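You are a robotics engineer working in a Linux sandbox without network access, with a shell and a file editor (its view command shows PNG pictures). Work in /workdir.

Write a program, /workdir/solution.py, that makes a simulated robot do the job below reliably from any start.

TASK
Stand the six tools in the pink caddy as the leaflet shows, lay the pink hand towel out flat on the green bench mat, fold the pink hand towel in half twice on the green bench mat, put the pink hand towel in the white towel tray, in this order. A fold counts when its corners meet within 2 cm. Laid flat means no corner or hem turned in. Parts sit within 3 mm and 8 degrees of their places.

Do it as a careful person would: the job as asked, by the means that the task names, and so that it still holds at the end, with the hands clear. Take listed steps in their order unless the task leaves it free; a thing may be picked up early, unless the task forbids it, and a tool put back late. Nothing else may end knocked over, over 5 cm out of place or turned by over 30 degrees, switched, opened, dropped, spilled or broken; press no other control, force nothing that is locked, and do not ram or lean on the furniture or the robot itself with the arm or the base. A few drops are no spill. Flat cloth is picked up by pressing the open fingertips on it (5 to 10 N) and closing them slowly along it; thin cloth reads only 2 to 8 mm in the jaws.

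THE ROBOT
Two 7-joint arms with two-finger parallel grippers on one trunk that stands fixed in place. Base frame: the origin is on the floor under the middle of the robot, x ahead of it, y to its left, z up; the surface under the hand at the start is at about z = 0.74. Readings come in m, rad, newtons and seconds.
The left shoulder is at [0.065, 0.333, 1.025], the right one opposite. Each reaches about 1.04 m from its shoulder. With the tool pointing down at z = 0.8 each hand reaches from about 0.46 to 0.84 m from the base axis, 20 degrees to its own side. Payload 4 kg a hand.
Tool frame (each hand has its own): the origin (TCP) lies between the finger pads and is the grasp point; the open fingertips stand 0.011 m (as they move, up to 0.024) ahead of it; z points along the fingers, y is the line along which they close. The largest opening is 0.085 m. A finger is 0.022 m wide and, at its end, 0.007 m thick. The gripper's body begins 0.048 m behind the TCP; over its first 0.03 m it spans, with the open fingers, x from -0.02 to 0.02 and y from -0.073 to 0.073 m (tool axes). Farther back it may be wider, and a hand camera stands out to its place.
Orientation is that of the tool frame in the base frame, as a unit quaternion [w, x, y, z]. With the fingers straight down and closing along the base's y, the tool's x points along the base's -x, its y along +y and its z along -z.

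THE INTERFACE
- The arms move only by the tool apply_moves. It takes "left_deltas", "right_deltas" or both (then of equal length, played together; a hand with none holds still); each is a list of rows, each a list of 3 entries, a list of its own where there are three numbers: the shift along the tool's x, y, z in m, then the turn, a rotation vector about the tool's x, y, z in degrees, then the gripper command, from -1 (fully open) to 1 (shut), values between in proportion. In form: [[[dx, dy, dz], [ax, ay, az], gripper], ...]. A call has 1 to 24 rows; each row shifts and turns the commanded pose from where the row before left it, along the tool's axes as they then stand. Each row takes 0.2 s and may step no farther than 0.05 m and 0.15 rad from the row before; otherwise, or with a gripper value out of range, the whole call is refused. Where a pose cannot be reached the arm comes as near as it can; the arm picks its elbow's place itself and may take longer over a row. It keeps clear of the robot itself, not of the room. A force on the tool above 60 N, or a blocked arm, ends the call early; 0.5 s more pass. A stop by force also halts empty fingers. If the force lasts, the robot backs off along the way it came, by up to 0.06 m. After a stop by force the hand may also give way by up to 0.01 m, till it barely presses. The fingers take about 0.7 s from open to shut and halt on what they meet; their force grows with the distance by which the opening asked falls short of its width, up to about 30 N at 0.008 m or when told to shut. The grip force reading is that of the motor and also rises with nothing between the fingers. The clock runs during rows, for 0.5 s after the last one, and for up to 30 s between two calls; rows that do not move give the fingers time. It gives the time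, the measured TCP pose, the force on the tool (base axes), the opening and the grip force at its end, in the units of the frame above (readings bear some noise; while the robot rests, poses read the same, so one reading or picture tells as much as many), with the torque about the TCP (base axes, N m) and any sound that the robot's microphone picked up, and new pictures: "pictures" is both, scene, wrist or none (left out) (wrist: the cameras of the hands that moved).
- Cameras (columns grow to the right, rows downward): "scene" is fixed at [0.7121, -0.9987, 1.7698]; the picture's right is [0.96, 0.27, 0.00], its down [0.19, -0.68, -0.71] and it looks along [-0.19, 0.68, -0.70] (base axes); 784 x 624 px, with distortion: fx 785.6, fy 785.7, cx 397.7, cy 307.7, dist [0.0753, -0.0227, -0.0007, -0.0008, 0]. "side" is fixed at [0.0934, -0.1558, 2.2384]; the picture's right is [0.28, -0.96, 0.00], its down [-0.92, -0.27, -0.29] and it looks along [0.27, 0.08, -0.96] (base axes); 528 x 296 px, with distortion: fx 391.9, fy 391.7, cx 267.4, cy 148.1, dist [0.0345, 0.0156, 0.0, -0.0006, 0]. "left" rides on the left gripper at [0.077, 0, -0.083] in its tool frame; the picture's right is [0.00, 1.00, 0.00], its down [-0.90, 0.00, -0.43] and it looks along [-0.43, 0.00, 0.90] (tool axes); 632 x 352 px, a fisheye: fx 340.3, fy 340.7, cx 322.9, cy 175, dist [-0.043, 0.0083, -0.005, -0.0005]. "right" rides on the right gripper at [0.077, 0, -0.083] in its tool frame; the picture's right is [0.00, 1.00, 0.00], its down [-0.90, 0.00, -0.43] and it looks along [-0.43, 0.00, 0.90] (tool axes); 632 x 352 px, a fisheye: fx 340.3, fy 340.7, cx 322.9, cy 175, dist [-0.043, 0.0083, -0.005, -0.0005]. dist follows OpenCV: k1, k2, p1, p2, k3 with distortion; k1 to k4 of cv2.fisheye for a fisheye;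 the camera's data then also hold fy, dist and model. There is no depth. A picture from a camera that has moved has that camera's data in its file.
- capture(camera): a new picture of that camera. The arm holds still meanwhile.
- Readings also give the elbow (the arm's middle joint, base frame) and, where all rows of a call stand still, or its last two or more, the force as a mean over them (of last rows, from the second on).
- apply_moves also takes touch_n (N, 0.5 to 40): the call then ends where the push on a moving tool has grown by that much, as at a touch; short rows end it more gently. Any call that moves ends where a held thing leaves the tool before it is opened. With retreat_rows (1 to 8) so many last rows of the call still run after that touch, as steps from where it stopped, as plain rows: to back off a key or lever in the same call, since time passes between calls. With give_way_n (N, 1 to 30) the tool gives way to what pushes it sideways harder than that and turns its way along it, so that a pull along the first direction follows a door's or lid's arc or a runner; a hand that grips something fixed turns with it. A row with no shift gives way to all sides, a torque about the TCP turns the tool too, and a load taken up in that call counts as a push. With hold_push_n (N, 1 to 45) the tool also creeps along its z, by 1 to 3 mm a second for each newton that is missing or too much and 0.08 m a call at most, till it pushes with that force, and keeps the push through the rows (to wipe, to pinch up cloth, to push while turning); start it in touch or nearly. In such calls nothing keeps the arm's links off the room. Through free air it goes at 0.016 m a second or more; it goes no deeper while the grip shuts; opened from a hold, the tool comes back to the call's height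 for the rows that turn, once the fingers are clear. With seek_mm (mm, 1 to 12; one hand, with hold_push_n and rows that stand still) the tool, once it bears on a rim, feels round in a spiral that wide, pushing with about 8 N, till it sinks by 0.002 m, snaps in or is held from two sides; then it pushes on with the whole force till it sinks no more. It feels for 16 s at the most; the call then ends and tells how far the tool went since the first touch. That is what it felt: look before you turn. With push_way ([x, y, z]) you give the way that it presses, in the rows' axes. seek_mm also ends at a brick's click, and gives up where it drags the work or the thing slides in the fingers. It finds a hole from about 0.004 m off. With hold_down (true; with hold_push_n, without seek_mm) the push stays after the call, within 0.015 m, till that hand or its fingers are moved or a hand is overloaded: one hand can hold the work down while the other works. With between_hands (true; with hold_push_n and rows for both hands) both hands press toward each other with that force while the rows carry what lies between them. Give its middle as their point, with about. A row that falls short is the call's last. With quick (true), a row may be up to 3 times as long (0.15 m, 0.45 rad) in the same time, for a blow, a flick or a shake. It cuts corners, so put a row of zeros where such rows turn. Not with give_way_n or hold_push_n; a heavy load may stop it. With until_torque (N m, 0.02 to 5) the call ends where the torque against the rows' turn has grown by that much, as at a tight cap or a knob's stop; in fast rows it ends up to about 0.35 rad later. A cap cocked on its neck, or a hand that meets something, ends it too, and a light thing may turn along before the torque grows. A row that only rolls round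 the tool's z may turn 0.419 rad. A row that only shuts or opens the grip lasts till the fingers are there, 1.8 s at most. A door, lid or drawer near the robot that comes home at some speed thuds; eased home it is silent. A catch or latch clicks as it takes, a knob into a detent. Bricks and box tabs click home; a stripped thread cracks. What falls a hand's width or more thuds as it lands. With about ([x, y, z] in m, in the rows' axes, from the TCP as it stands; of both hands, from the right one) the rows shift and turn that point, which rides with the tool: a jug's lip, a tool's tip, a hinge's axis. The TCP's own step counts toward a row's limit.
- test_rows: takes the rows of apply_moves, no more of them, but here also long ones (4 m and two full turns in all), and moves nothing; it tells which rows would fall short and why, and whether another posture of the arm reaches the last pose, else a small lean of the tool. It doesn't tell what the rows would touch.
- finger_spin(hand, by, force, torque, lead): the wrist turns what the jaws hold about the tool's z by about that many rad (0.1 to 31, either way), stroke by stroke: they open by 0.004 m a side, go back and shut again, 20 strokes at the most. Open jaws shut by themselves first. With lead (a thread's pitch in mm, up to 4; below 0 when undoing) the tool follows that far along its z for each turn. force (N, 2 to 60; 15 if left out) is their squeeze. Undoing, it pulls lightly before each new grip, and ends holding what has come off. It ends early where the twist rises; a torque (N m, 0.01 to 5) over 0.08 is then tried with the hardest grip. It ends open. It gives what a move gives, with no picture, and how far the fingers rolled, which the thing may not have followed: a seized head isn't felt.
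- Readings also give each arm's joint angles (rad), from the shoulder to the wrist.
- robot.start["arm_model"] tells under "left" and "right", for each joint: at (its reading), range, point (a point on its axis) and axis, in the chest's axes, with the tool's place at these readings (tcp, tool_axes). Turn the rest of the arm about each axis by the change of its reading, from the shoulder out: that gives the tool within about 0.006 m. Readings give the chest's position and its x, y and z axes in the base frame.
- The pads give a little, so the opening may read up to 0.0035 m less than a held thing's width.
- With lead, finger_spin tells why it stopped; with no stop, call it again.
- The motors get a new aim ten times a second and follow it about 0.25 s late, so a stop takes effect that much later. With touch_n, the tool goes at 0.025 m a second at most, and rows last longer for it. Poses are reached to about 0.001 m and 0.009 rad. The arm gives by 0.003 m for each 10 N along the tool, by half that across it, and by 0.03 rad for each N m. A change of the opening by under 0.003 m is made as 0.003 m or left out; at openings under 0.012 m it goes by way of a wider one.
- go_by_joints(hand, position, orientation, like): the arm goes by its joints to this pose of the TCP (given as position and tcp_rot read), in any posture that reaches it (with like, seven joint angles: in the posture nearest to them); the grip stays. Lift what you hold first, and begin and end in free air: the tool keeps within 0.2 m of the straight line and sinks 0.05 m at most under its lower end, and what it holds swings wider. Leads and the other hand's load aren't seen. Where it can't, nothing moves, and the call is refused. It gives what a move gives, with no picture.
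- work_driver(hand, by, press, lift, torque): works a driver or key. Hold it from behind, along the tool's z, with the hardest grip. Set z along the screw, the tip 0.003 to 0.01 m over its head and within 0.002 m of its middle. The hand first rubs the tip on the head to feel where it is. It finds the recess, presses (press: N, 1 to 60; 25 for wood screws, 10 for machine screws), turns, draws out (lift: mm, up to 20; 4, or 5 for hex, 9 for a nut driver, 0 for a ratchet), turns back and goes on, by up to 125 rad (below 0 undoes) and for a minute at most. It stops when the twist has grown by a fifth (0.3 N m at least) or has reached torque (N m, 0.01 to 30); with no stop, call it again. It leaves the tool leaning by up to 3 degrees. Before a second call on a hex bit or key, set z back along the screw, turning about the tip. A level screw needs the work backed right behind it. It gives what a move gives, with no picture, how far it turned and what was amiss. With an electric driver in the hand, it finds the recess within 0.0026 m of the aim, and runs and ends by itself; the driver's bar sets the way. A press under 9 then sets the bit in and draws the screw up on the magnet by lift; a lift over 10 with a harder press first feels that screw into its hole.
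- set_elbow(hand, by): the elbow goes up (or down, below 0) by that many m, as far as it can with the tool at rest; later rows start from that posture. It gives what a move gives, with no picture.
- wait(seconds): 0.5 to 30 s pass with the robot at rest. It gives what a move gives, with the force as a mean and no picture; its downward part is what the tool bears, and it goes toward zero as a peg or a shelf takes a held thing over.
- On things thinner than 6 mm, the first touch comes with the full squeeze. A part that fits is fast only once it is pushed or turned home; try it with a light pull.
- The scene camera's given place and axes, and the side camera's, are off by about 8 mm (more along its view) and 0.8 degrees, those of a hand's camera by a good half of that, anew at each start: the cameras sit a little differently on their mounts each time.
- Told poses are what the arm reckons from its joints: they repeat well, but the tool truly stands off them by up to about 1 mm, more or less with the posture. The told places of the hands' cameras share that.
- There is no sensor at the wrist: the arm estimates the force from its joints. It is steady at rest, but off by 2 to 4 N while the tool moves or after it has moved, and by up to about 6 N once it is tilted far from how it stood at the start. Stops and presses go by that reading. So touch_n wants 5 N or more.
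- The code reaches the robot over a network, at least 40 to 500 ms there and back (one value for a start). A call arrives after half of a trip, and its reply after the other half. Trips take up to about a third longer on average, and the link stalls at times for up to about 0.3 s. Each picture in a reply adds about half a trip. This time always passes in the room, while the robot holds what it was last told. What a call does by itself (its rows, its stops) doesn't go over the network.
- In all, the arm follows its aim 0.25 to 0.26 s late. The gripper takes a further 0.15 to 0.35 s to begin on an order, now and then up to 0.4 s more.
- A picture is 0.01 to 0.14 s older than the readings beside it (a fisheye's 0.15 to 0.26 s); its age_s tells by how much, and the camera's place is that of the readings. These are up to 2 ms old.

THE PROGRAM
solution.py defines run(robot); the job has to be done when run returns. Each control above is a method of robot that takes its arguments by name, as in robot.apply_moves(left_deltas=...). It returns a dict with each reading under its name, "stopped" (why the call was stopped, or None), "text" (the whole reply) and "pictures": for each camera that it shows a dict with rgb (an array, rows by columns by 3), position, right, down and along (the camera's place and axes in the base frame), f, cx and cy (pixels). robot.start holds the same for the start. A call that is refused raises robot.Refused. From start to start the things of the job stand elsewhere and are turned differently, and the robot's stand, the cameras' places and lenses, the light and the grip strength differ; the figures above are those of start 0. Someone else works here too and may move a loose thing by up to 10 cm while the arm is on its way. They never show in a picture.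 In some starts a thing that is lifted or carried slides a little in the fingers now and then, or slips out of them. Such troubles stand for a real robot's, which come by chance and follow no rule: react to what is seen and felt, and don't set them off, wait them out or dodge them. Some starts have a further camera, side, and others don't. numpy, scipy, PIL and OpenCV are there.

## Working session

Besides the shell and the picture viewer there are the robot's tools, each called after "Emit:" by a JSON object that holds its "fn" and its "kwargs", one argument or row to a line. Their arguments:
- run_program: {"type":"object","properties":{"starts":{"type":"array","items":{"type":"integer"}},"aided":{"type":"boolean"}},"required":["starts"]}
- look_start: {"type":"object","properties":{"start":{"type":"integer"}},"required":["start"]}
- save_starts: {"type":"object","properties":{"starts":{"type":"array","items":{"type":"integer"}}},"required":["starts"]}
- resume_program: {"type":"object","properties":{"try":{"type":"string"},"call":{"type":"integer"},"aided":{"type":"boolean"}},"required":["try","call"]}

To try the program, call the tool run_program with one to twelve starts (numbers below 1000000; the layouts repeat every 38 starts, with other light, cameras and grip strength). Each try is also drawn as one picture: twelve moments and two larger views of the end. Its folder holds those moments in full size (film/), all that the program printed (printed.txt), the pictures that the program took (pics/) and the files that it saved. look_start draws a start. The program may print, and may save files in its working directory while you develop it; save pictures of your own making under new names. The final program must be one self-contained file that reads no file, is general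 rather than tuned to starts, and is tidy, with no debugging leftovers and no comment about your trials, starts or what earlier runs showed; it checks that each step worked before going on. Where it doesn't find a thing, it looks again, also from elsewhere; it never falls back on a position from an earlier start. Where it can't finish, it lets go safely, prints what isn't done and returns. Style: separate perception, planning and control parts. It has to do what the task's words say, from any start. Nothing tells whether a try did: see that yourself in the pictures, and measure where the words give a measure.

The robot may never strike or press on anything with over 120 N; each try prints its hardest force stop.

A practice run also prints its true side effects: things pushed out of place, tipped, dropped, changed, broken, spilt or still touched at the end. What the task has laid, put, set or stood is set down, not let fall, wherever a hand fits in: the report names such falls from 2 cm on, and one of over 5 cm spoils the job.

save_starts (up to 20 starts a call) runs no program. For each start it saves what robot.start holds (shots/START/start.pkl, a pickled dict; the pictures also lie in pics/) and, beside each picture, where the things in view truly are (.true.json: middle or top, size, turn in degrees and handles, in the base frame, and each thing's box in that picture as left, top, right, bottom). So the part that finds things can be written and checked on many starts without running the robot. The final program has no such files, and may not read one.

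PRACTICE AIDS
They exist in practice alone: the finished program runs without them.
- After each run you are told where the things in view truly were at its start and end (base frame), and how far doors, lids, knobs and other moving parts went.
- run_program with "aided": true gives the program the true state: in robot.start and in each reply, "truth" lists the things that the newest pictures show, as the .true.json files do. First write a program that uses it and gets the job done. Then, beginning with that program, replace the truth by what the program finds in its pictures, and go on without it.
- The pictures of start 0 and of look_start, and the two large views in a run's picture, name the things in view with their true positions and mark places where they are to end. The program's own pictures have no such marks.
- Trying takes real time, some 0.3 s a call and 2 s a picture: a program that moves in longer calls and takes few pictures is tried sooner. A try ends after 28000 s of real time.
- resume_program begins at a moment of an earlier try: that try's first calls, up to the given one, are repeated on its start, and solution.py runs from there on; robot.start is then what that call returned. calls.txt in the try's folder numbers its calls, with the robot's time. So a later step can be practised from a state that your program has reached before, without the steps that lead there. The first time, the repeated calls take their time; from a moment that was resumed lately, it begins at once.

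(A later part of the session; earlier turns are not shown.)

Emit:
{"fn": "run_program", "kwargs": {
  "starts": [228,232,240,241,247,248,249,250,252,253,254,255],
  "aided": true
}}

```text
start 228: the program ran to its end; ended at 362 s after 126 calls; force stops 0; side effects: none; picture: runs/072_start228/film.png
truly, at the start (base frame, m): manicure caddy middle [0.533, 0.343, 0.76], turned -109.0 degrees; almond oil bottle middle [0.381, 0.247, 0.784], turned -99.0 degrees; shine block middle [0.368, 0.167, 0.789], turned -99.0 degrees; glass nail file middle [0.375, 0.206, 0.806], turned -99.0 degrees; dusting brush middle [0.293, 0.296, 0.789], turned 137.0 degrees; corrector pen middle [0.39, 0.287, 0.8], turned -99.0 degrees; balm stick middle [0.395, 0.327, 0.781], turned -99.0 degrees; pink hand towel middle [0.462, -0.126, 0.759], its own corners [[0.44, -0.096, 0.743], [0.394, -0.217, 0.743], [0.635, -0.175, 0.743], [0.504, 0.025, 0.745]], 44% lying open; green bench mat top [0.488, -0.07, 0.74], turned -90.0 degrees; towel tray top [0.527, -0.32, 0.744], turned -100.0 degrees; white towel tray middle [0.527, -0.32, 0.755], turned -100.0 degrees; left manicure caddy parts board middle [0.385, 0.267, 0.752], turned -99.0 degrees; manicure caddy leaflet middle [0.824, -0.155, 0.873], turned -88.0 degrees
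truly, at the end (base frame, m): manicure caddy middle [0.533, 0.343, 0.76], turned -109.0 degrees; almond oil bottle middle [0.381, 0.247, 0.784], turned -99.0 degrees; shine block middle [0.368, 0.167, 0.789], turned -99.0 degrees; glass nail file middle [0.375, 0.206, 0.806], turned -99.0 degrees; dusting brush middle [0.293, 0.296, 0.789], turned 137.0 degrees; corrector pen middle [0.39, 0.287, 0.8], turned -99.0 degrees; balm stick middle [0.395, 0.327, 0.781], turned -99.0 degrees; pink hand towel middle [0.531, -0.325, 0.757], its own corners [[0.625, -0.273, 0.753], [0.631, -0.28, 0.759], [0.626, -0.286, 0.766], [0.627, -0.287, 0.748]], 26% lying open; green bench mat top [0.488, -0.07, 0.74], turned -90.0 degrees; towel tray top [0.527, -0.32, 0.744], turned -100.0 degrees; left manicure caddy parts board middle [0.385, 0.267, 0.752], turned -99.0 degrees; white towel tray middle [0.527, -0.32, 0.755], turned -100.0 degrees

start 232: the program ran to its end; ended at 486 s after 176 calls; force stops 1, the hardest at 60 N; side effects: none; picture: runs/072_start232/film.png
truly, at the start (base frame, m): manicure caddy middle [0.609, 0.422, 0.76], turned 173.0 degrees; almond oil bottle middle [0.35, 0.253, 0.78], turned -128.0 degrees; shine block middle [0.427, 0.247, 0.789], turned -87.0 degrees; glass nail file middle [0.425, 0.287, 0.806], turned -87.0 degrees; dusting brush middle [0.417, 0.451, 0.793], turned -87.0 degrees; corrector pen middle [0.422, 0.369, 0.8], turned -87.0 degrees; balm stick middle [0.419, 0.408, 0.781], turned -87.0 degrees; pink hand towel middle [0.513, -0.022, 0.759], its own corners [[0.512, 0.018, 0.743], [0.422, -0.074, 0.743], [0.625, -0.107, 0.743], [0.646, 0.084, 0.744]], 40% lying open; green bench mat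 top [0.538, 0.03, 0.74], turned -90.0 degrees; towel tray top [0.492, -0.213, 0.744], turned -98.0 degrees; left manicure caddy parts board middle [0.422, 0.348, 0.752], turned -87.0 degrees; white towel tray middle [0.492, -0.213, 0.755], turned -98.0 degrees
truly, at the end (base frame, m): manicure caddy middle [0.609, 0.422, 0.76], turned 173.0 degrees; almond oil bottle middle [0.35, 0.253, 0.78], turned -128.0 degrees; shine block middle [0.427, 0.247, 0.789], turned -87.0 degrees; glass nail file middle [0.425, 0.287, 0.806], turned -87.0 degrees; dusting brush middle [0.417, 0.451, 0.793], turned -87.0 degrees; corrector pen middle [0.422, 0.369, 0.8], turned -87.0 degrees; balm stick middle [0.419, 0.408, 0.781], turned -87.0 degrees; pink hand towel middle [0.491, -0.221, 0.757], its own corners [[0.581, -0.164, 0.752], [0.588, -0.169, 0.758], [0.584, -0.177, 0.766], [0.585, -0.175, 0.748]], 27% lying open; green bench mat top [0.538, 0.03, 0.74], turned -90.0 degrees; towel tray top [0.492, -0.214, 0.744], turned -98.0 degrees; left manicure caddy parts board middle [0.422, 0.348, 0.752], turned -87.0 degrees; white towel tray middle [0.492, -0.214, 0.755], turned -98.0 degrees

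start 240: the program ran to its end; ended at 471 s after 158 calls; force stops 0; side effects: hand towel is still touched; picture: runs/072_start240/film.png
truly, at the start (base frame, m): manicure caddy middle [0.592, 0.484, 0.76], turned -60.0 degrees; almond oil bottle middle [0.357, 0.526, 0.78], turned 89.0 degrees; shine block middle [0.432, 0.415, 0.789], turned -88.0 degrees; glass nail file middle [0.43, 0.455, 0.806], turned -88.0 degrees; dusting brush middle [0.352, 0.409, 0.789], turned 175.0 degrees; corrector pen middle [0.429, 0.537, 0.8], turned -88.0 degrees; balm stick middle [0.426, 0.577, 0.781], turned -88.0 degrees; pink hand towel middle [0.574, 0.147, 0.759], its own corners [[0.567, 0.175, 0.743], [0.518, 0.07, 0.743], [0.723, 0.109, 0.743], [0.606, 0.26, 0.751]], 34% lying open; green bench mat top [0.538, 0.18, 0.74], turned -90.0 degrees; towel tray top [0.509, -0.12, 0.744], turned -83.0 degrees; left manicure caddy parts board middle [0.428, 0.517, 0.752], turned -88.0 degrees; white towel tray middle [0.509, -0.12, 0.755], turned -83.0 degrees
truly, at the end (base frame, m): manicure caddy middle [0.592, 0.484, 0.76], turned -60.0 degrees; almond oil bottle middle [0.357, 0.526, 0.78], turned 89.0 degrees; shine block middle [0.432, 0.415, 0.789], turned -88.0 degrees; glass nail file middle [0.43, 0.455, 0.806], turned -88.0 degrees; dusting brush middle [0.352, 0.409, 0.789], turned 175.0 degrees; corrector pen middle [0.429, 0.537, 0.8], turned -88.0 degrees; balm stick middle [0.426, 0.577, 0.781], turned -88.0 degrees; pink hand towel middle [0.225, 0.197, 0.932], its own corners [[0.23, 0.214, 1.035], [0.237, 0.1, 1.034], [0.21, 0.053, 0.77], [0.235, 0.322, 0.75]], 12% lying open; green bench mat top [0.538, 0.18, 0.74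], turned -90.0 degrees; towel tray top [0.509, -0.12, 0.744], turned -83.0 degrees
Stopped, as time. Not done: standing the almond oil bottle in the caddy; standing the shine block in the caddy; standing the dusting brush in the caddy; standing the glass nail file in the caddy; standing the balm stick in the caddy; standing the corrector pen in the caddy; laying the towel out flat; folding it twice; putting it in the tray.

start 241: the program ran to its end; ended at 426 s after 149 calls; force stops 0; side effects: none; picture: runs/072_start241/film.png
truly, at the start (base frame, m): manicure caddy middle [0.659, 0.189, 0.76], turned 129.0 degrees; almond oil bottle middle [0.443, 0.216, 0.784], turned -102.0 degrees; shine block middle [0.493, 0.396, 0.785], turned 103.0 degrees; glass nail file middle [0.434, 0.176, 0.806], turned -102.0 degrees; dusting brush middle [0.424, 0.398, 0.789], turned -122.0 degrees; corrector pen middle [0.453, 0.256, 0.8], turned -102.0 degrees; balm stick middle [0.459, 0.296, 0.781], turned -102.0 degrees; pink hand towel middle [0.537, -0.06, 0.758], its own corners [[0.514, -0.027, 0.743], [0.475, -0.144, 0.743], [0.679, -0.074, 0.744], [0.604, 0.096, 0.744]], 40% lying open; green bench mat top [0.588, -0.07, 0.74], turned -90.0 degrees; towel tray top [0.573, -0.33, 0.744], turned -62.0 degrees; left manicure caddy parts board middle [0.447, 0.237, 0.752], turned -102.0 degrees; white towel tray middle [0.573, -0.33, 0.755], turned -62.0 degrees
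truly, at the end (base frame, m): manicure caddy middle [0.659, 0.189, 0.76], turned 129.0 degrees; almond oil bottle middle [0.443, 0.216, 0.784], turned -102.0 degrees; shine block middle [0.493, 0.396, 0.785], turned 103.0 degrees; glass nail file middle [0.434, 0.176, 0.806], turned -102.0 degrees; dusting brush middle [0.424, 0.398, 0.789], turned -122.0 degrees; corrector pen middle [0.453, 0.256, 0.8], turned -102.0 degrees; balm stick middle [0.459, 0.296, 0.781], turned -102.0 degrees; pink hand towel middle [0.605, -0.053, 0.749], its own corners [[0.62, 0.119, 0.743], [0.527, 0.123, 0.743], [0.495, -0.23, 0.743], [0.622, -0.129, 0.743]], 63% lying open; green bench mat top [0.588, -0.07, 0.74], turned -90.0 degrees; towel tray top [0.577, -0.337, 0.744], turned -65.0 degrees; white towel tray middle [0.577, -0.337, 0.755], turned -65.0 degrees
Stopped, as time. Not done: standing the almond oil bottle in the caddy; standing the shine block in the caddy; standing the dusting brush in the caddy; standing the glass nail file in the caddy; standing the balm stick in the caddy; standing the corrector pen in the caddy; laying the towel out flat; folding it twice; putting it in the tray.

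start 247: the program ran to its end; ended at 487 s after 181 calls; force stops 0; side effects: none; picture: runs/072_start247/film.png
truly, at the start (base frame, m): manicure caddy middle [0.609, 0.243, 0.76], turned -98.0 degrees; almond oil bottle middle [0.5, 0.27, 0.784], turned -89.0 degrees; shine block middle [0.41, 0.176, 0.785], turned -141.0 degrees; glass nail file middle [0.501, 0.229, 0.806], turned -89.0 degrees; dusting brush middle [0.407, 0.31, 0.789], turned -116.0 degrees; corrector pen middle [0.501, 0.311, 0.8], turned -89.0 degrees; balm stick middle [0.499, 0.351, 0.781], turned -89.0 degrees; pink hand towel middle [0.533, -0.13, 0.758], its own corners [[0.524, -0.094, 0.743], [0.457, -0.202, 0.743], [0.651, -0.261, 0.743], [0.648, -0.005, 0.746]], 47% lying open; green bench mat top [0.588, -0.07, 0.74], turned -90.0 degrees; towel tray top [0.627, -0.415, 0.744], turned -117.0 degrees; left manicure caddy parts board middle [0.5, 0.291, 0.752], turned -89.0 degrees
truly, at the end (base frame, m): manicure caddy middle [0.609, 0.243, 0.76], turned -98.0 degrees; almond oil bottle middle [0.5, 0.27, 0.784], turned -89.0 degrees; shine block middle [0.41, 0.176, 0.785], turned -141.0 degrees; glass nail file middle [0.501, 0.229, 0.806], turned -89.0 degrees; dusting brush middle [0.407, 0.31, 0.789], turned -116.0 degrees; corrector pen middle [0.501, 0.311, 0.8], turned -89.0 degrees; balm stick middle [0.499, 0.351, 0.781], turned -89.0 degrees; pink hand towel middle [0.622, -0.416, 0.757], its own corners [[0.727, -0.403, 0.747], [0.72, -0.403, 0.765], [0.727, -0.402, 0.76], [0.731, -0.393, 0.756]], 27% lying open; green bench mat top [0.588, -0.07, 0.74], turned -90.0 degrees; towel tray top [0.627, -0.415, 0.744], turned -117.0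 degrees; left manicure caddy parts board middle [0.5, 0.291, 0.752], turned -89.0 degrees; white towel tray middle [0.627, -0.415, 0.755], turned -117.0 degrees

start 248: the program ran to its end; ended at 453 s after 165 calls; force stops 0; side effects: none; picture: runs/072_start248/film.png
truly, at the start (base frame, m): manicure caddy middle [0.5, 0.222, 0.76], turned 86.0 degrees; almond oil bottle middle [0.308, 0.189, 0.784], turned -90.0 degrees; shine block middle [0.248, 0.203, 0.785], turned 133.0 degrees; glass nail file middle [0.308, 0.148, 0.806], turned -90.0 degrees; dusting brush middle [0.368, 0.261, 0.789], turned -24.0 degrees; corrector pen middle [0.309, 0.23, 0.8], turned -90.0 degrees; balm stick middle [0.308, 0.27, 0.781], turned -90.0 degrees; pink hand towel middle [0.37, -0.181, 0.758], its own corners [[0.367, -0.139, 0.743], [0.286, -0.239, 0.743], [0.471, -0.261, 0.755], [0.497, -0.067, 0.744]], 40% lying open; green bench mat top [0.438, -0.12, 0.74], turned -90.0 degrees; towel tray top [0.415, -0.416, 0.744], turned -62.0 degrees; manicure caddy leaflet middle [0.788, -0.12, 0.873], turned -72.0 degrees; left manicure caddy parts board middle [0.308, 0.21, 0.752], turned -90.0 degrees; white towel tray middle [0.415, -0.416, 0.755], turned -62.0 degrees
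truly, at the end (base frame, m): manicure caddy middle [0.5, 0.222, 0.76], turned 86.0 degrees; almond oil bottle middle [0.308, 0.189, 0.784], turned -90.0 degrees; shine block middle [0.248, 0.203, 0.785], turned 133.0 degrees; glass nail file middle [0.308, 0.148, 0.806], turned -90.0 degrees; dusting brush middle [0.368, 0.261, 0.789], turned -24.0 degrees; corrector pen middle [0.309, 0.23, 0.8], turned -90.0 degrees; balm stick middle [0.308, 0.27, 0.781], turned -90.0 degrees; pink hand towel middle [0.417, -0.427, 0.757], its own corners [[0.462, -0.329, 0.752], [0.464, -0.325, 0.757], [0.454, -0.339, 0.766], [0.471, -0.338, 0.747]], 26% lying open; green bench mat top [0.438, -0.12, 0.74], turned -90.0 degrees; towel tray top [0.415, -0.418, 0.744], turned -62.0 degrees; left manicure caddy parts board middle [0.308, 0.21, 0.752], turned -90.0 degrees; white towel tray middle [0.415, -0.418, 0.755], turned -62.0 degrees

start 249: the program ran to its end; ended at 433 s after 171 calls; force stops 0; side effects: none; picture: runs/072_start249/film.png
truly, at the start (base frame, m): manicure caddy middle [0.625, 0.325, 0.76], turned 109.0 degrees; almond oil bottle middle [0.4, 0.407, 0.78], turned 159.0 degrees; shine block middle [0.518, 0.265, 0.785], turned 115.0 degrees; glass nail file middle [0.458, 0.298, 0.806], turned -90.0 degrees; dusting brush middle [0.511, 0.49, 0.789], turned 99.0 degrees; corrector pen middle [0.459, 0.38, 0.8], turned -90.0 degrees; balm stick middle [0.458, 0.42, 0.781], turned -90.0 degrees; pink hand towel middle [0.568, -0.018, 0.757], its own corners [[0.559, 0.007, 0.743], [0.502, -0.092, 0.744], [0.713, -0.047, 0.743], [0.604, 0.099, 0.754]], 38% lying open; green bench mat top [0.588, 0.03, 0.74], turned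 -90.0 degrees; towel tray top [0.548, -0.299, 0.744], turned -115.0 degrees; left manicure caddy parts board middle [0.458, 0.36, 0.752], turned -90.0 degrees
truly, at the end (base frame, m): manicure caddy middle [0.625, 0.325, 0.76], turned 109.0 degrees; almond oil bottle middle [0.4, 0.407, 0.78], turned 159.0 degrees; shine block middle [0.518, 0.265, 0.785], turned 115.0 degrees; glass nail file middle [0.458, 0.298, 0.806], turned -90.0 degrees; dusting brush middle [0.511, 0.49, 0.789], turned 99.0 degrees; corrector pen middle [0.459, 0.38, 0.8], turned -90.0 degrees; balm stick middle [0.458, 0.42, 0.781], turned -90.0 degrees; pink hand towel middle [0.496, -0.019, 0.757], its own corners [[0.602, -0.054, 0.745], [0.591, 0.029, 0.743], [0.55, 0.077, 0.747], [0.583, -0.127, 0.745]], 32% lying open; green bench mat top [0.588, 0.03, 0.74], turned -90.0 degrees; towel tray top [0.548, -0.299, 0.744], turned -115.0 degrees; left manicure caddy parts board middle [0.458, 0.36, 0.752], turned -90.0 degrees; white towel tray middle [0.548, -0.299, 0.755], turned -115.0 degrees
Stopped, as time. Not done: standing the almond oil bottle in the caddy; standing the shine block in the caddy; standing the dusting brush in the caddy; standing the glass nail file in the caddy; standing the balm stick in the caddy; standing the corrector pen in the caddy; laying the towel out flat; folding it twice; putting it in the tray.

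start 250: the program ran to its end; ended at 363 s after 122 calls; force stops 0; side effects: none; picture: runs/072_start250/film.png
truly, at the start (base frame, m): manicure caddy middle [0.675, 0.201, 0.76], turned 79.0 degrees; almond oil bottle middle [0.566, 0.322, 0.78], turned 136.0 degrees; shine block middle [0.45, 0.283, 0.785], turned 49.0 degrees; glass nail file middle [0.508, 0.198, 0.806], turned -90.0 degrees; dusting brush middle [0.438, 0.422, 0.789], turned 30.0 degrees; corrector pen middle [0.509, 0.28, 0.8], turned -90.0 degrees; balm stick middle [0.508, 0.32, 0.781], turned -90.0 degrees; pink hand towel middle [0.567, -0.069, 0.758], its own corners [[0.546, -0.049, 0.743], [0.545, -0.164, 0.744], [0.738, -0.074, 0.743], [0.601, 0.087, 0.745]], 43% lying open; green bench mat top [0.638, -0.07, 0.74], turned -90.0 degrees; towel tray top [0.595, -0.396, 0.744], turned -115.0 degrees; left manicure caddy parts board middle [0.508, 0.26, 0.752], turned -90.0 degrees; white towel tray middle [0.595, -0.396, 0.755], turned -115.0 degrees
truly, at the end (base frame, m): manicure caddy middle [0.675, 0.201, 0.76], turned 79.0 degrees; almond oil bottle middle [0.566, 0.322, 0.78], turned 136.0 degrees; shine block middle [0.45, 0.283, 0.785], turned 49.0 degrees; glass nail file middle [0.508, 0.198, 0.806], turned -90.0 degrees; dusting brush middle [0.438, 0.422, 0.789], turned 30.0 degrees; corrector pen middle [0.509, 0.28, 0.8], turned -90.0 degrees; balm stick middle [0.508, 0.32, 0.781], turned -90.0 degrees; pink hand towel middle [0.592, -0.397, 0.757], its own corners [[0.697, -0.374, 0.752], [0.7, -0.372, 0.759], [0.693, -0.382, 0.765], [0.698, -0.384, 0.748]], 26% lying open; green bench mat top [0.638, -0.07, 0.74], turned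 -90.0 degrees; towel tray top [0.595, -0.396, 0.744], turned -115.0 degrees; left manicure caddy parts board middle [0.508, 0.26, 0.752], turned -90.0 degrees; white towel tray middle [0.595, -0.396, 0.755], turned -115.0 degrees

start 252: the program ran to its end; ended at 449 s after 159 calls; force stops 0; side effects: none; picture: runs/072_start252/film.png
truly, at the start (base frame, m): manicure caddy middle [0.573, 0.343, 0.76], turned 90.0 degrees; almond oil bottle middle [0.352, 0.248, 0.78], turned 87.0 degrees; shine block middle [0.413, 0.123, 0.789], turned -94.0 degrees; glass nail file middle [0.416, 0.163, 0.806], turned -94.0 degrees; dusting brush middle [0.466, 0.127, 0.789], turned -142.0 degrees; corrector pen middle [0.423, 0.245, 0.8], turned -94.0 degrees; balm stick middle [0.424, 0.285, 0.781], turned -94.0 degrees; pink hand towel middle [0.46, -0.14, 0.759], its own corners [[0.454, -0.104, 0.743], [0.386, -0.21, 0.743], [0.575, -0.218, 0.759], [0.589, -0.026, 0.744]], 40% lying open; green bench mat top [0.538, -0.12, 0.74], turned -90.0 degrees; towel tray top [0.507, -0.337, 0.744], turned -84.0 degrees; left manicure caddy parts board middle [0.42, 0.225, 0.752], turned -94.0 degrees; white towel tray middle [0.507, -0.337, 0.755], turned -84.0 degrees
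truly, at the end (base frame, m): manicure caddy middle [0.573, 0.343, 0.76], turned 90.0 degrees; almond oil bottle middle [0.352, 0.248, 0.78], turned 87.0 degrees; shine block middle [0.413, 0.123, 0.789], turned -94.0 degrees; glass nail file middle [0.416, 0.163, 0.806], turned -94.0 degrees; dusting brush middle [0.466, 0.127, 0.789], turned -142.0 degrees; corrector pen middle [0.423, 0.245, 0.8], turned -94.0 degrees; balm stick middle [0.424, 0.285, 0.781], turned -94.0 degrees; pink hand towel middle [0.507, -0.352, 0.757], its own corners [[0.415, -0.292, 0.758], [0.416, -0.294, 0.751], [0.413, -0.306, 0.747], [0.423, -0.298, 0.764]], 26% lying open; green bench mat top [0.538, -0.12, 0.74], turned -90.0 degrees; towel tray top [0.508, -0.346, 0.744], turned -85.0 degrees; left manicure caddy parts board middle [0.42, 0.225, 0.752], turned -94.0 degrees; white towel tray middle [0.508, -0.346, 0.755], turned -85.0 degrees

start 253: the program ran to its end; ended at 482 s after 176 calls; force stops 0; side effects: hand towel is still touched; picture: runs/072_start253/film.png
truly, at the start (base frame, m): manicure caddy middle [0.59, 0.284, 0.76], turned 49.0 degrees; almond oil bottle middle [0.352, 0.442, 0.78], turned -90.0 degrees; shine block middle [0.374, 0.194, 0.789], turned -87.0 degrees; glass nail file middle [0.372, 0.234, 0.806], turned -87.0 degrees; dusting brush middle [0.364, 0.399, 0.793], turned -87.0 degrees; corrector pen middle [0.37, 0.316, 0.8], turned -87.0 degrees; balm stick middle [0.366, 0.356, 0.781], turned -87.0 degrees; pink hand towel middle [0.486, -0.063, 0.761], its own corners [[0.483, -0.027, 0.743], [0.399, -0.123, 0.743], [0.6, -0.172, 0.743], [0.591, 0.063, 0.743]], 40% lying open; green bench mat top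 [0.538, -0.02, 0.74], turned -90.0 degrees; towel tray top [0.564, -0.352, 0.744], turned -112.0 degrees; left manicure caddy parts board middle [0.369, 0.296, 0.752], turned -87.0 degrees; white towel tray middle [0.564, -0.352, 0.755], turned -112.0 degrees
truly, at the end (base frame, m): manicure caddy middle [0.59, 0.284, 0.76], turned 49.0 degrees; almond oil bottle middle [0.352, 0.442, 0.78], turned -90.0 degrees; shine block middle [0.374, 0.194, 0.789], turned -87.0 degrees; glass nail file middle [0.372, 0.234, 0.806], turned -87.0 degrees; dusting brush middle [0.364, 0.399, 0.793], turned -87.0 degrees; corrector pen middle [0.37, 0.316, 0.8], turned -87.0 degrees; balm stick middle [0.366, 0.356, 0.781], turned -87.0 degrees; pink hand towel middle [0.648, -0.144, 0.753], its own corners [[0.746, -0.111, 0.749], [0.745, -0.108, 0.755], [0.74, -0.12, 0.762], [0.747, -0.122, 0.744]], 22% lying open; green bench mat top [0.538, -0.02, 0.74], turned -90.0 degrees; towel tray top [0.564, -0.352, 0.744], turned -112.0 degrees; white towel tray middle [0.564, -0.352, 0.755], turned -112.0 degrees; manicure caddy leaflet middle [0.895, 0.105, 0.873], turned -101.0 degrees
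Stopped, as time. Not done: standing the almond oil bottle in the caddy; standing the shine block in the caddy; standing the dusting brush in the caddy; standing the glass nail file in the caddy; standing the balm stick in the caddy; standing the corrector pen in the caddy; laying the towel out flat; folding it twice; putting it in the tray.

start 254: the program ran to its end; ended at 419 s after 158 calls; force stops 0; side effects: none; picture: runs/072_start254/film.png
truly, at the start (base frame, m): manicure caddy middle [0.55, 0.162, 0.76], turned 170.0 degrees; almond oil bottle middle [0.372, 0.308, 0.78], turned 107.0 degrees; shine block middle [0.379, 0.231, 0.785], turned 175.0 degrees; glass nail file middle [0.331, 0.159, 0.806], turned -85.0 degrees; dusting brush middle [0.316, 0.323, 0.793], turned -85.0 degrees; corrector pen middle [0.325, 0.241, 0.8], turned -85.0 degrees; balm stick middle [0.32, 0.28, 0.781], turned -85.0 degrees; pink hand towel middle [0.463, -0.076, 0.757], its own corners [[0.451, -0.045, 0.743], [0.399, -0.153, 0.744], [0.603, -0.122, 0.743], [0.562, 0.069, 0.745]], 45% lying open; green bench mat top [0.488, -0.07, 0.74], turned -90.0 degrees; towel tray top [0.474, -0.335, 0.744], turned -118.0 degrees; left manicure caddy parts board middle [0.325, 0.221, 0.752], turned -85.0 degrees; white towel tray middle [0.474, -0.335, 0.755], turned -118.0 degrees
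truly, at the end (base frame, m): manicure caddy middle [0.55, 0.163, 0.76], turned 171.0 degrees; almond oil bottle middle [0.372, 0.308, 0.78], turned 107.0 degrees; shine block middle [0.379, 0.231, 0.785], turned 175.0 degrees; glass nail file middle [0.331, 0.159, 0.806], turned -85.0 degrees; dusting brush middle [0.316, 0.323, 0.793], turned -85.0 degrees; corrector pen middle [0.325, 0.241, 0.8], turned -85.0 degrees; balm stick middle [0.32, 0.28, 0.781], turned -85.0 degrees; pink hand towel middle [0.471, -0.342, 0.757], its own corners [[0.575, -0.325, 0.751], [0.578, -0.319, 0.759], [0.573, -0.327, 0.767], [0.576, -0.334, 0.748]], 26% lying open; green bench mat top [0.488, -0.07, 0.74], turned -90.0 degrees; towel tray top [0.474, -0.335, 0.744], turned -118.0 degrees; left manicure caddy parts board middle [0.325, 0.221, 0.752], turned -85.0 degrees; white towel tray middle [0.474, -0.335, 0.755], turned -118.0 degrees

start 255: the program ran to its end; ended at 450 s after 163 calls; force stops 0; side effects: none; picture: runs/072_start255/film.png
truly, at the start (base frame, m): manicure caddy middle [0.549, 0.468, 0.76], turned -19.0 degrees; almond oil bottle middle [0.299, 0.432, 0.78], turned -148.0 degrees; shine block middle [0.423, 0.326, 0.785], turned 30.0 degrees; glass nail file middle [0.363, 0.299, 0.806], turned -88.0 degrees; dusting brush middle [0.359, 0.464, 0.793], turned -88.0 degrees; corrector pen middle [0.363, 0.381, 0.8], turned -88.0 degrees; balm stick middle [0.36, 0.421, 0.781], turned -88.0 degrees; pink hand towel middle [0.485, 0.031, 0.757], its own corners [[0.473, 0.06, 0.743], [0.416, -0.041, 0.743], [0.622, -0.021, 0.743], [0.576, 0.17, 0.745]], 42% lying open; green bench mat top [0.488, 0.03, 0.74],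 turned -90.0 degrees; towel tray top [0.48, -0.206, 0.744], turned -105.0 degrees; left manicure caddy parts board middle [0.362, 0.361, 0.752], turned -88.0 degrees; white towel tray middle [0.48, -0.206, 0.755], turned -105.0 degrees
truly, at the end (base frame, m): manicure caddy middle [0.549, 0.468, 0.76], turned -19.0 degrees; almond oil bottle middle [0.299, 0.432, 0.78], turned -148.0 degrees; shine block middle [0.423, 0.326, 0.785], turned 30.0 degrees; glass nail file middle [0.363, 0.299, 0.806], turned -88.0 degrees; dusting brush middle [0.359, 0.464, 0.793], turned -88.0 degrees; corrector pen middle [0.363, 0.381, 0.8], turned -88.0 degrees; balm stick middle [0.36, 0.421, 0.781], turned -88.0 degrees; pink hand towel middle [0.47, 0.073, 0.748], its own corners [[0.461, 0.074, 0.743], [0.25, 0.105, 0.745], [0.529, 0.066, 0.743], [0.693, 0.059, 0.746]], 65% lying open; green bench mat top [0.488, 0.03, 0.74], turned -90.0 degrees; towel tray top [0.482, -0.207, 0.744], turned -105.0 degrees; white towel tray middle [0.482, -0.207, 0.755], turned -105.0 degrees
Stopped, as time. Not done: standing the almond oil bottle in the caddy; standing the shine block in the caddy; standing the dusting brush in the caddy; standing the glass nail file in the caddy; standing the balm stick in the caddy; standing the corrector pen in the caddy; laying the towel out flat; folding it twice; putting it in the tray.
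```

```bash
cd /workdir; timeout 200 python dev/st.py '072_*'
```

```text
228 0.44 |w0 ~1 g4/4 <clings> <forced> 1.0 |F1 w0 g4/5 g3/3 0.53 L-7,+14 R+8,+14 |F2 w91 ~7 g8 0.27 +13,+7 +3,+0 +1,+7 =15 ^33 <est6> |S4 w80 0.27 +13,+6 +3,+0 +0,+5 =15 ^33 <est6> |L4 w81 g11 0.26 +14,+4 +8,-3 +1,+1 =14 ^39 <est8>
232 0.4 |w0 ~1 g4/9 <clings> 0.93 |w180 FORCE g4/5 0.99 |w0 g4/4 <clings> 1.0 |F1 w-1 g7/6 g3/3 0.53 L-4,+9 R+5,+10 |F2 w89 ~7 g8 0.26 +9,+4 -1,-1 -5,+3 =14 ^34 <est9> |S4 w82 0.27 +9,+4 -1,-1 -5,+2 =15 ^35 <est7> |L4 w82 g10 0.27 +10,+5 +6,-2 -2,+1 =13 ^41 <est9>
240 0.34 |w0 ~1 ~7 g8/3 <clings> 0.98 |w180 g4/4 <clings> 1.0 |F1 w179 g6/8 g3/8 0.53 L+12,-18 R-3,-11 |F2 w85 g6 0.28 +11,-2 +14,-15 -10,-32 =37 ^45 <est47> |L4 w0 ~7 g5 0.66 -310,-64 -76,-78 +138,-65 =448 ^33 |w0 ~7 g9/7 [time] [time] [time] [time]
241 0.4 |w0 ~1 ~7 g5/8 0.7 |w180 ~7 g6/9 0.72 |w0 ~7 g5 0.57 |w180 ~7 g6/0 ~7 g7 ~24 0.63 |w0 ~1 ~7 g6/6 0.63 |w0 [time] [time]
247 0.47 |w0 ~7 g6/6 <clings> <forced> 1.0 |F1 w180 g2/4 g2/3 0.52 L+11,-14 R+12,-14 <notfolded 1> |L2 w180 ~7 g7/5 g3/2 <clings> 1.0 |F1 w-2 g3/6 g3/3 0.51 L-3,+8 R+5,+17 |F2 w91 g7 0.27 +10,+0 +3,+4 +5,+7 =10 ^32 <est1> |S4 w64 0.28 +10,+0 +3,+4 +4,+6 =10 ^33 <est6> |L4 w64 g15 0.27 +11,+1 +1,+0 -3,+6 =15 ^39 <est11> [time]
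248 0.4 |w3 ~1 g4/6 <clings> 0.98 |w183 g4/4 <clings> 1.0 |F1 w2 ~7 g3/3 g2/3 0.51 L-6,+10 R+18,+16 |F2 w96 g7 0.27 +11,+5 +15,+6 +8,+24 =26 ^36 <est12> |S4 w120 SLIP 0.28 +12,+6 +15,+3 +10,+23 =25 ^32 <est13> |L4 w117 g12 0.26 +12,+4 +15,+0 +7,+16 =17 ^43 <est6>
249 0.38 |w0 ~7 g6/8 0.93 |w180 g4/4 1.0 |F1 w0 ~7 g8/5 g8/3 0.51 L+1,+6 R+6,+9 |F2 w89 ~7 g7 0.27 +6,-2 +10,-4 -2,+0 =13 ^35 <est10> |S4 w68 0.28 +6,-3 +10,-4 -1,-2 =12 ^33 <est17> |L4 w0 g0 g0 0.28 +5,+5 +10,+8 +2,+0 =13 ^32 |w180 g5/8 [time] [time] [time]
250 0.43 |w-3 ~1 ~7 g6/7 1.0 |F1 w-3 ~1 g6/7 g3/4 0.53 L-8,+13 R+5,+14 |F2 w87 g7 0.28 +12,+8 +14,+8 +2,+7 =16 ^33 <est13> |S4 w67 0.28 +12,+7 +13,+7 +1,+5 =15 ^31 <est12> |L4 w64 g12 0.26 +9,+5 +12,+3 +0,+5 =12 ^39 <est11>
252 0.4 |w0 ~1 ~7 g4/4 <clings> 0.93 |w180 g4/4 <clings> 1.0 |F1 w1 ~1 ~7 g3/4 g3/3 0.54 L+11,-12 R-2,-12 |F2 w-90 ~7 g7 0.27 +12,-2 +10,-1 +4,-7 =12 ^34 <est10> |S4 w-266 SLIP 0.27 +13,-2 +11,-1 +6,-7 =13 ^31 <est9> |L4 w100 g10 0.26 +11,-5 +13,-5 +6,-11 =14 ^41 <est6>
253 0.4 |w0 ~1 ~7 g4/4 <clings> SLIP 1.0 |w180 ~7 g6/6 <clings> 1.0 |F1 w0 g4/4 g3/3 0.52 L-6,+9 R+10,+13 |F2 w92 ~7 g8 0.27 +10,+5 +11,+8 +1,+14 =14 ^32 <est12> |S4 w70 0.28 +10,+6 +10,+7 +1,+12 =12 ^31 <est17> |L4 w0 g0 g0 0.28 -1,+11 -1,+13 -6,+2 =13 ^27 |w180 g13/15 [time] [time] [time] [time]
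254 0.45 |w3 ~7 g6/10 SLIP <clings> 0.92 |w183 ~1 ~7 g4/6 1.0 |F1 w2 g3/6 g2/3 0.52 L-10,+3 R+5,+13 |F2 w94 ~7 g8 0.27 +6,+6 +10,+7 +2,+10 =12 ^33 <est10> |S4 w63 0.28 +8,+5 +9,+6 +1,+9 =11 ^31 <est14> |L4 w63 g10 0.26 +8,+5 +14,+5 +5,+6 =15 ^41 <est8>
255 0.42 |w0 ~1 g4/9 <clings> 0.88 |w180 g4/9 <clings> 0.93 |w0 g4 0.53 |w180 ~1 ~7 g6/4 0.72 |w0 ~1 g4 <clings> 0.65 |w0 [time] [time]
```

```bash
cd /workdir; grep -h "apply 7 {'hold_push_n': 8}" -B1 -A1 runs/072_*/log.txt | grep -v "^--" | awk '{t=$1; n=NR%3; if(n==1)t0=t; s=""; for(i=1;i<=NF;i++) if($i ~ /^(w|gf)=/) s=s" "$i; if(n==1) o=s; if(n==2){printf "dt %.1f open%s ->%s", t-t0, substr(o,1,9), s}; if(n==0) print "   then", s}' | sort -k2 -n
```

```text
dt 2.5 open w=0.026  -> w=0.0073 gf=17.4 w=0.0055 gf=16.3   then  w=0.0033 gf=25.4 w=0.0029 gf=26.4
dt 2.8 open w=0.0264 -> w=0.0027 gf=29.1 w=0.0057 gf=18.5   then  w=0.0024 gf=29.0 w=0.0027 gf=28.6
dt 3.1 open w=0.0259 -> w=0.0059 gf=14.5 w=0.0068 gf=15.2   then  w=0.0032 gf=25.0 w=0.0036 gf=24.7
dt 3.1 open w=0.03 g -> w=0.0 gf=25.2   then  w=0.0 gf=25.1
dt 3.1 open w=0.0504 -> w=0.0072 gf=28.4   then  w=0.006 gf=23.7
dt 3.1 open w=0.0508 -> w=0.0072 gf=22.6   then  w=0.0068 gf=22.1
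dt 3.1 open w=0.0604 -> w=0.0108 gf=41.8   then  w=0.0103 gf=40.7
dt 3.2 open w=0.026  -> w=0.0023 gf=29.6 w=0.0039 gf=30.1   then  w=0.0021 gf=29.6 w=0.0029 gf=29.5
dt 3.2 open w=0.03 g -> w=0.0 gf=31.8   then  w=0.0 gf=32.2
dt 3.2 open w=0.0303 -> w=0.0 gf=32.4   then  w=0.0 gf=32.2
dt 3.4 open w=0.0265 -> w=0.0031 gf=29.8 w=0.0065 gf=16.2   then  w=0.0031 gf=29.9 w=0.0029 gf=29.9
dt 3.4 open w=0.0504 -> w=0.0043 gf=33.6   then  w=0.0043 gf=33.4
dt 3.4 open w=0.0508 -> w=0.0044 gf=18.7 w=0.0059 gf=7.8   then  w=0.004 gf=25.7 w=0.0048 gf=25.2
dt 3.5 open w=0.0508 -> w=0.0044 gf=25.8 w=0.0088 gf=25.9   then  w=0.0044 gf=25.4 w=0.0088 gf=26.5
dt 3.5 open w=0.0603 -> w=0.0161 gf=28.8   then  w=0.0151 gf=26.6
dt 3.5 open w=0.0609 -> w=0.0096 gf=29.1   then  w=0.0096 gf=28.5
dt 3.6 open w=0.0607 -> w=0.0109 gf=33.1   then  w=0.0106 gf=33.0
dt 3.7 open w=0.03 g -> w=0.0 gf=25.4   then  w=0.0 gf=25.2
dt 3.7 open w=0.0607 -> w=0.0112 gf=25.5   then  w=0.0099 gf=23.7
dt 3.7 open w=0.0608 -> w=0.0132 gf=40.9   then  w=0.0124 gf=37.3
dt 3.9 open w=0.0508 -> w=0.0044 gf=26.0 w=0.0044 gf=25.3   then  w=0.0044 gf=25.7 w=0.0044 gf=25.5
dt 4.0 open w=0.0507 -> w=0.0063 gf=24.7 w=0.0093 gf=31.6   then  w=0.0048 gf=40.0 w=0.0084 gf=29.7
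dt 4.1 open w=0.0264 -> w=0.0043 gf=33.2 w=0.005 gf=21.3   then  w=0.0026 gf=32.4 w=0.0026 gf=32.5
dt 4.2 open w=0.0499 -> w=0.0073 gf=26.4   then  w=0.0068 gf=25.3
dt 4.3 open w=0.0264 -> w=0.0056 gf=20.7 w=0.008 gf=27.6   then  w=0.0032 gf=31.7 w=0.008 gf=27.4
dt 4.4 open w=0.0504 -> w=0.0043 gf=34.0   then  w=0.0043 gf=33.6
dt 4.4 open w=0.0505 -> w=0.0067 gf=26.5   then  w=0.0067 gf=26.1
dt 4.4 open w=0.0508 -> w=0.0043 gf=33.4 w=0.01 gf=30.9   then  w=0.004 gf=33.7 w=0.0092 gf=29.0
dt 4.7 open w=0.0263 -> w=0.0037 gf=30.5 w=0.0044 gf=31.0   then  w=0.003 gf=31.7 w=0.003 gf=30.8
dt 4.7 open w=0.0504 -> w=0.004 gf=43.4 w=0.0043 gf=43.9   then  w=0.004 gf=43.8 w=0.0043 gf=44.0
dt 4.7 open w=0.0605 -> w=0.0137 gf=22.2   then  w=0.0124 gf=19.3
dt 4.9 open w=0.0508 -> w=0.0043 gf=32.7 w=0.0043 gf=33.2   then  w=0.0043 gf=33.0 w=0.0043 gf=32.5
dt 5.0 open w=0.0507 -> w=0.0137 gf=30.9 w=0.0159 gf=28.8   then  w=0.0133 gf=29.9 w=0.0152 gf=26.3
dt 5.1 open w=0.0504 -> w=0.004 gf=31.7 w=0.0044 gf=20.3   then  w=0.004 gf=31.3 w=0.0044 gf=20.2
dt 5.1 open w=0.0505 -> w=0.0041 gf=43.8 w=0.0065 gf=26.7   then  w=0.0041 gf=43.8 w=0.0065 gf=26.4
dt 5.4 open w=0.0508 -> w=0.0043 gf=33.9 w=0.0089 gf=27.2   then  w=0.0043 gf=34.4 w=0.0089 gf=27.0
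dt 5.8 open w=0.0505 -> w=0.0041 gf=43.9 w=0.0041 gf=43.7   then  w=0.0041 gf=44.2 w=0.0035 gf=44.1
dt 6.0 open w=0.0504 -> w=0.0039 gf=40.2 w=0.0045 gf=39.6   then  w=0.0039 gf=39.3 w=0.0045 gf=39.6
dt 7.0 open w=0.0504 -> w=0.0084 gf=15.3   then  w=0.0075 gf=13.3
dt 7.2 open w=0.0505 -> w=0.0065 gf=6.5 w=0.0091 gf=33.6   then  w=0.0061 gf=4.5 w=0.0091 gf=33.2
dt 7.2 open w=0.0509 -> w=0.0065 gf=23.6 w=0.0068 gf=8.5   then  w=0.0065 gf=22.4 w=0.0065 gf=8.5
dt 7.3 open w=0.0503 -> w=0.0063 gf=6.1 w=0.0067 gf=7.5   then  w=0.0059 gf=5.3 w=0.0063 gf=6.4
dt 7.4 open w=0.0299 -> w=0.0073 gf=19.6 w=0.0047 gf=3.9   then  w=0.0031 gf=29.2 w=0.0023 gf=30.0
dt 7.6 open w=0.0509 -> w=0.0076 gf=12.3 w=0.0 gf=28.7   then  w=0.0061 gf=5.7 w=0.0 gf=28.6
dt 7.8 open w=0.026  -> w=0.0029 gf=19.7 w=0.0036 gf=44.1   then  w=0.0029 gf=20.0 w=0.0029 gf=44.1
dt 7.8 open w=0.0509 -> w=0.0076 gf=9.0   then  w=0.0068 gf=6.0
dt 7.9 open w=0.0507 -> w=0.0081 gf=12.5   then  w=0.0081 gf=11.1
dt 8.0 open w=0.0501 -> w=0.0075 gf=17.6   then  w=0.0072 gf=17.5
dt 8.0 open w=0.0505 -> w=0.0068 gf=4.7   then  w=0.0046 gf=35.3
dt 8.0 open w=0.0507 -> w=0.0073 gf=5.4 w=0.0068 gf=5.2   then  w=0.0065 gf=3.9 w=0.0065 gf=3.3
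dt 8.1 open w=0.03 g -> w=0.0052 gf=7.2   then  w=0.0052 gf=6.8
dt 8.1 open w=0.0508 -> w=0.0079 gf=11.8   then  w=0.0077 gf=10.9
dt 8.2 open w=0.0259 -> w=0.0032 gf=43.7 w=0.0032 gf=14.0   then  w=0.0024 gf=44.0 w=0.0032 gf=14.0
dt 8.2 open w=0.0483 -> w=0.0069 gf=28.3 w=0.0081 gf=19.2   then  w=0.006 gf=25.6 w=0.0075 gf=18.5
dt 8.2 open w=0.0501 -> w=0.0045 gf=28.8 w=0.0069 gf=7.1   then  w=0.0045 gf=28.8 w=0.006 gf=4.6
dt 8.2 open w=0.0509 -> w=0.0057 gf=6.8 w=0.008 gf=31.8   then  w=0.0053 gf=5.6 w=0.0076 gf=31.0
dt 8.3 open w=0.0267 -> w=0.0084 gf=29.7 w=0.0048 gf=24.2   then  w=0.0084 gf=29.9 w=0.0033 gf=40.0
dt 8.3 open w=0.0508 -> w=0.0096 gf=31.5 w=0.0068 gf=10.2   then  w=0.0092 gf=31.4 w=0.0068 gf=8.4
dt 8.3 open w=0.0516 -> w=0.0072 gf=24.0   then  w=0.0067 gf=22.8
dt 8.4 open w=0.0515 -> w=0.0079 gf=13.9   then  w=0.0076 gf=13.0
dt 8.6 open w=0.0504 -> w=0.0067 gf=14.5 w=0.0048 gf=34.0   then  w=0.0065 gf=14.0 w=0.0043 gf=33.7
dt 9.1 open w=0.0508 -> w=0.0043 gf=43.5 w=0.0043 gf=43.7   then  w=0.0043 gf=43.5 w=0.0043 gf=43.7
dt 9.1 open w=0.0512 -> w=0.008 gf=16.2 w=0.0036 gf=31.7   then  w=0.008 gf=16.2 w=0.0032 gf=31.9
dt 9.2 open w=0.0507 -> w=0.006 gf=6.0 w=0.0096 gf=24.0   then  w=0.006 gf=5.6 w=0.0096 gf=23.0
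dt 9.4 open w=0.0508 -> w=0.0056 gf=18.2 w=0.0076 gf=5.2   then  w=0.0056 gf=17.9 w=0.0072 gf=3.3
dt 13.1 open w=0.0507 -> w=0.0059 gf=8.6 w=0.0059 gf=7.0   then  w=0.0044 gf=30.8 w=0.0044 gf=31.3
```

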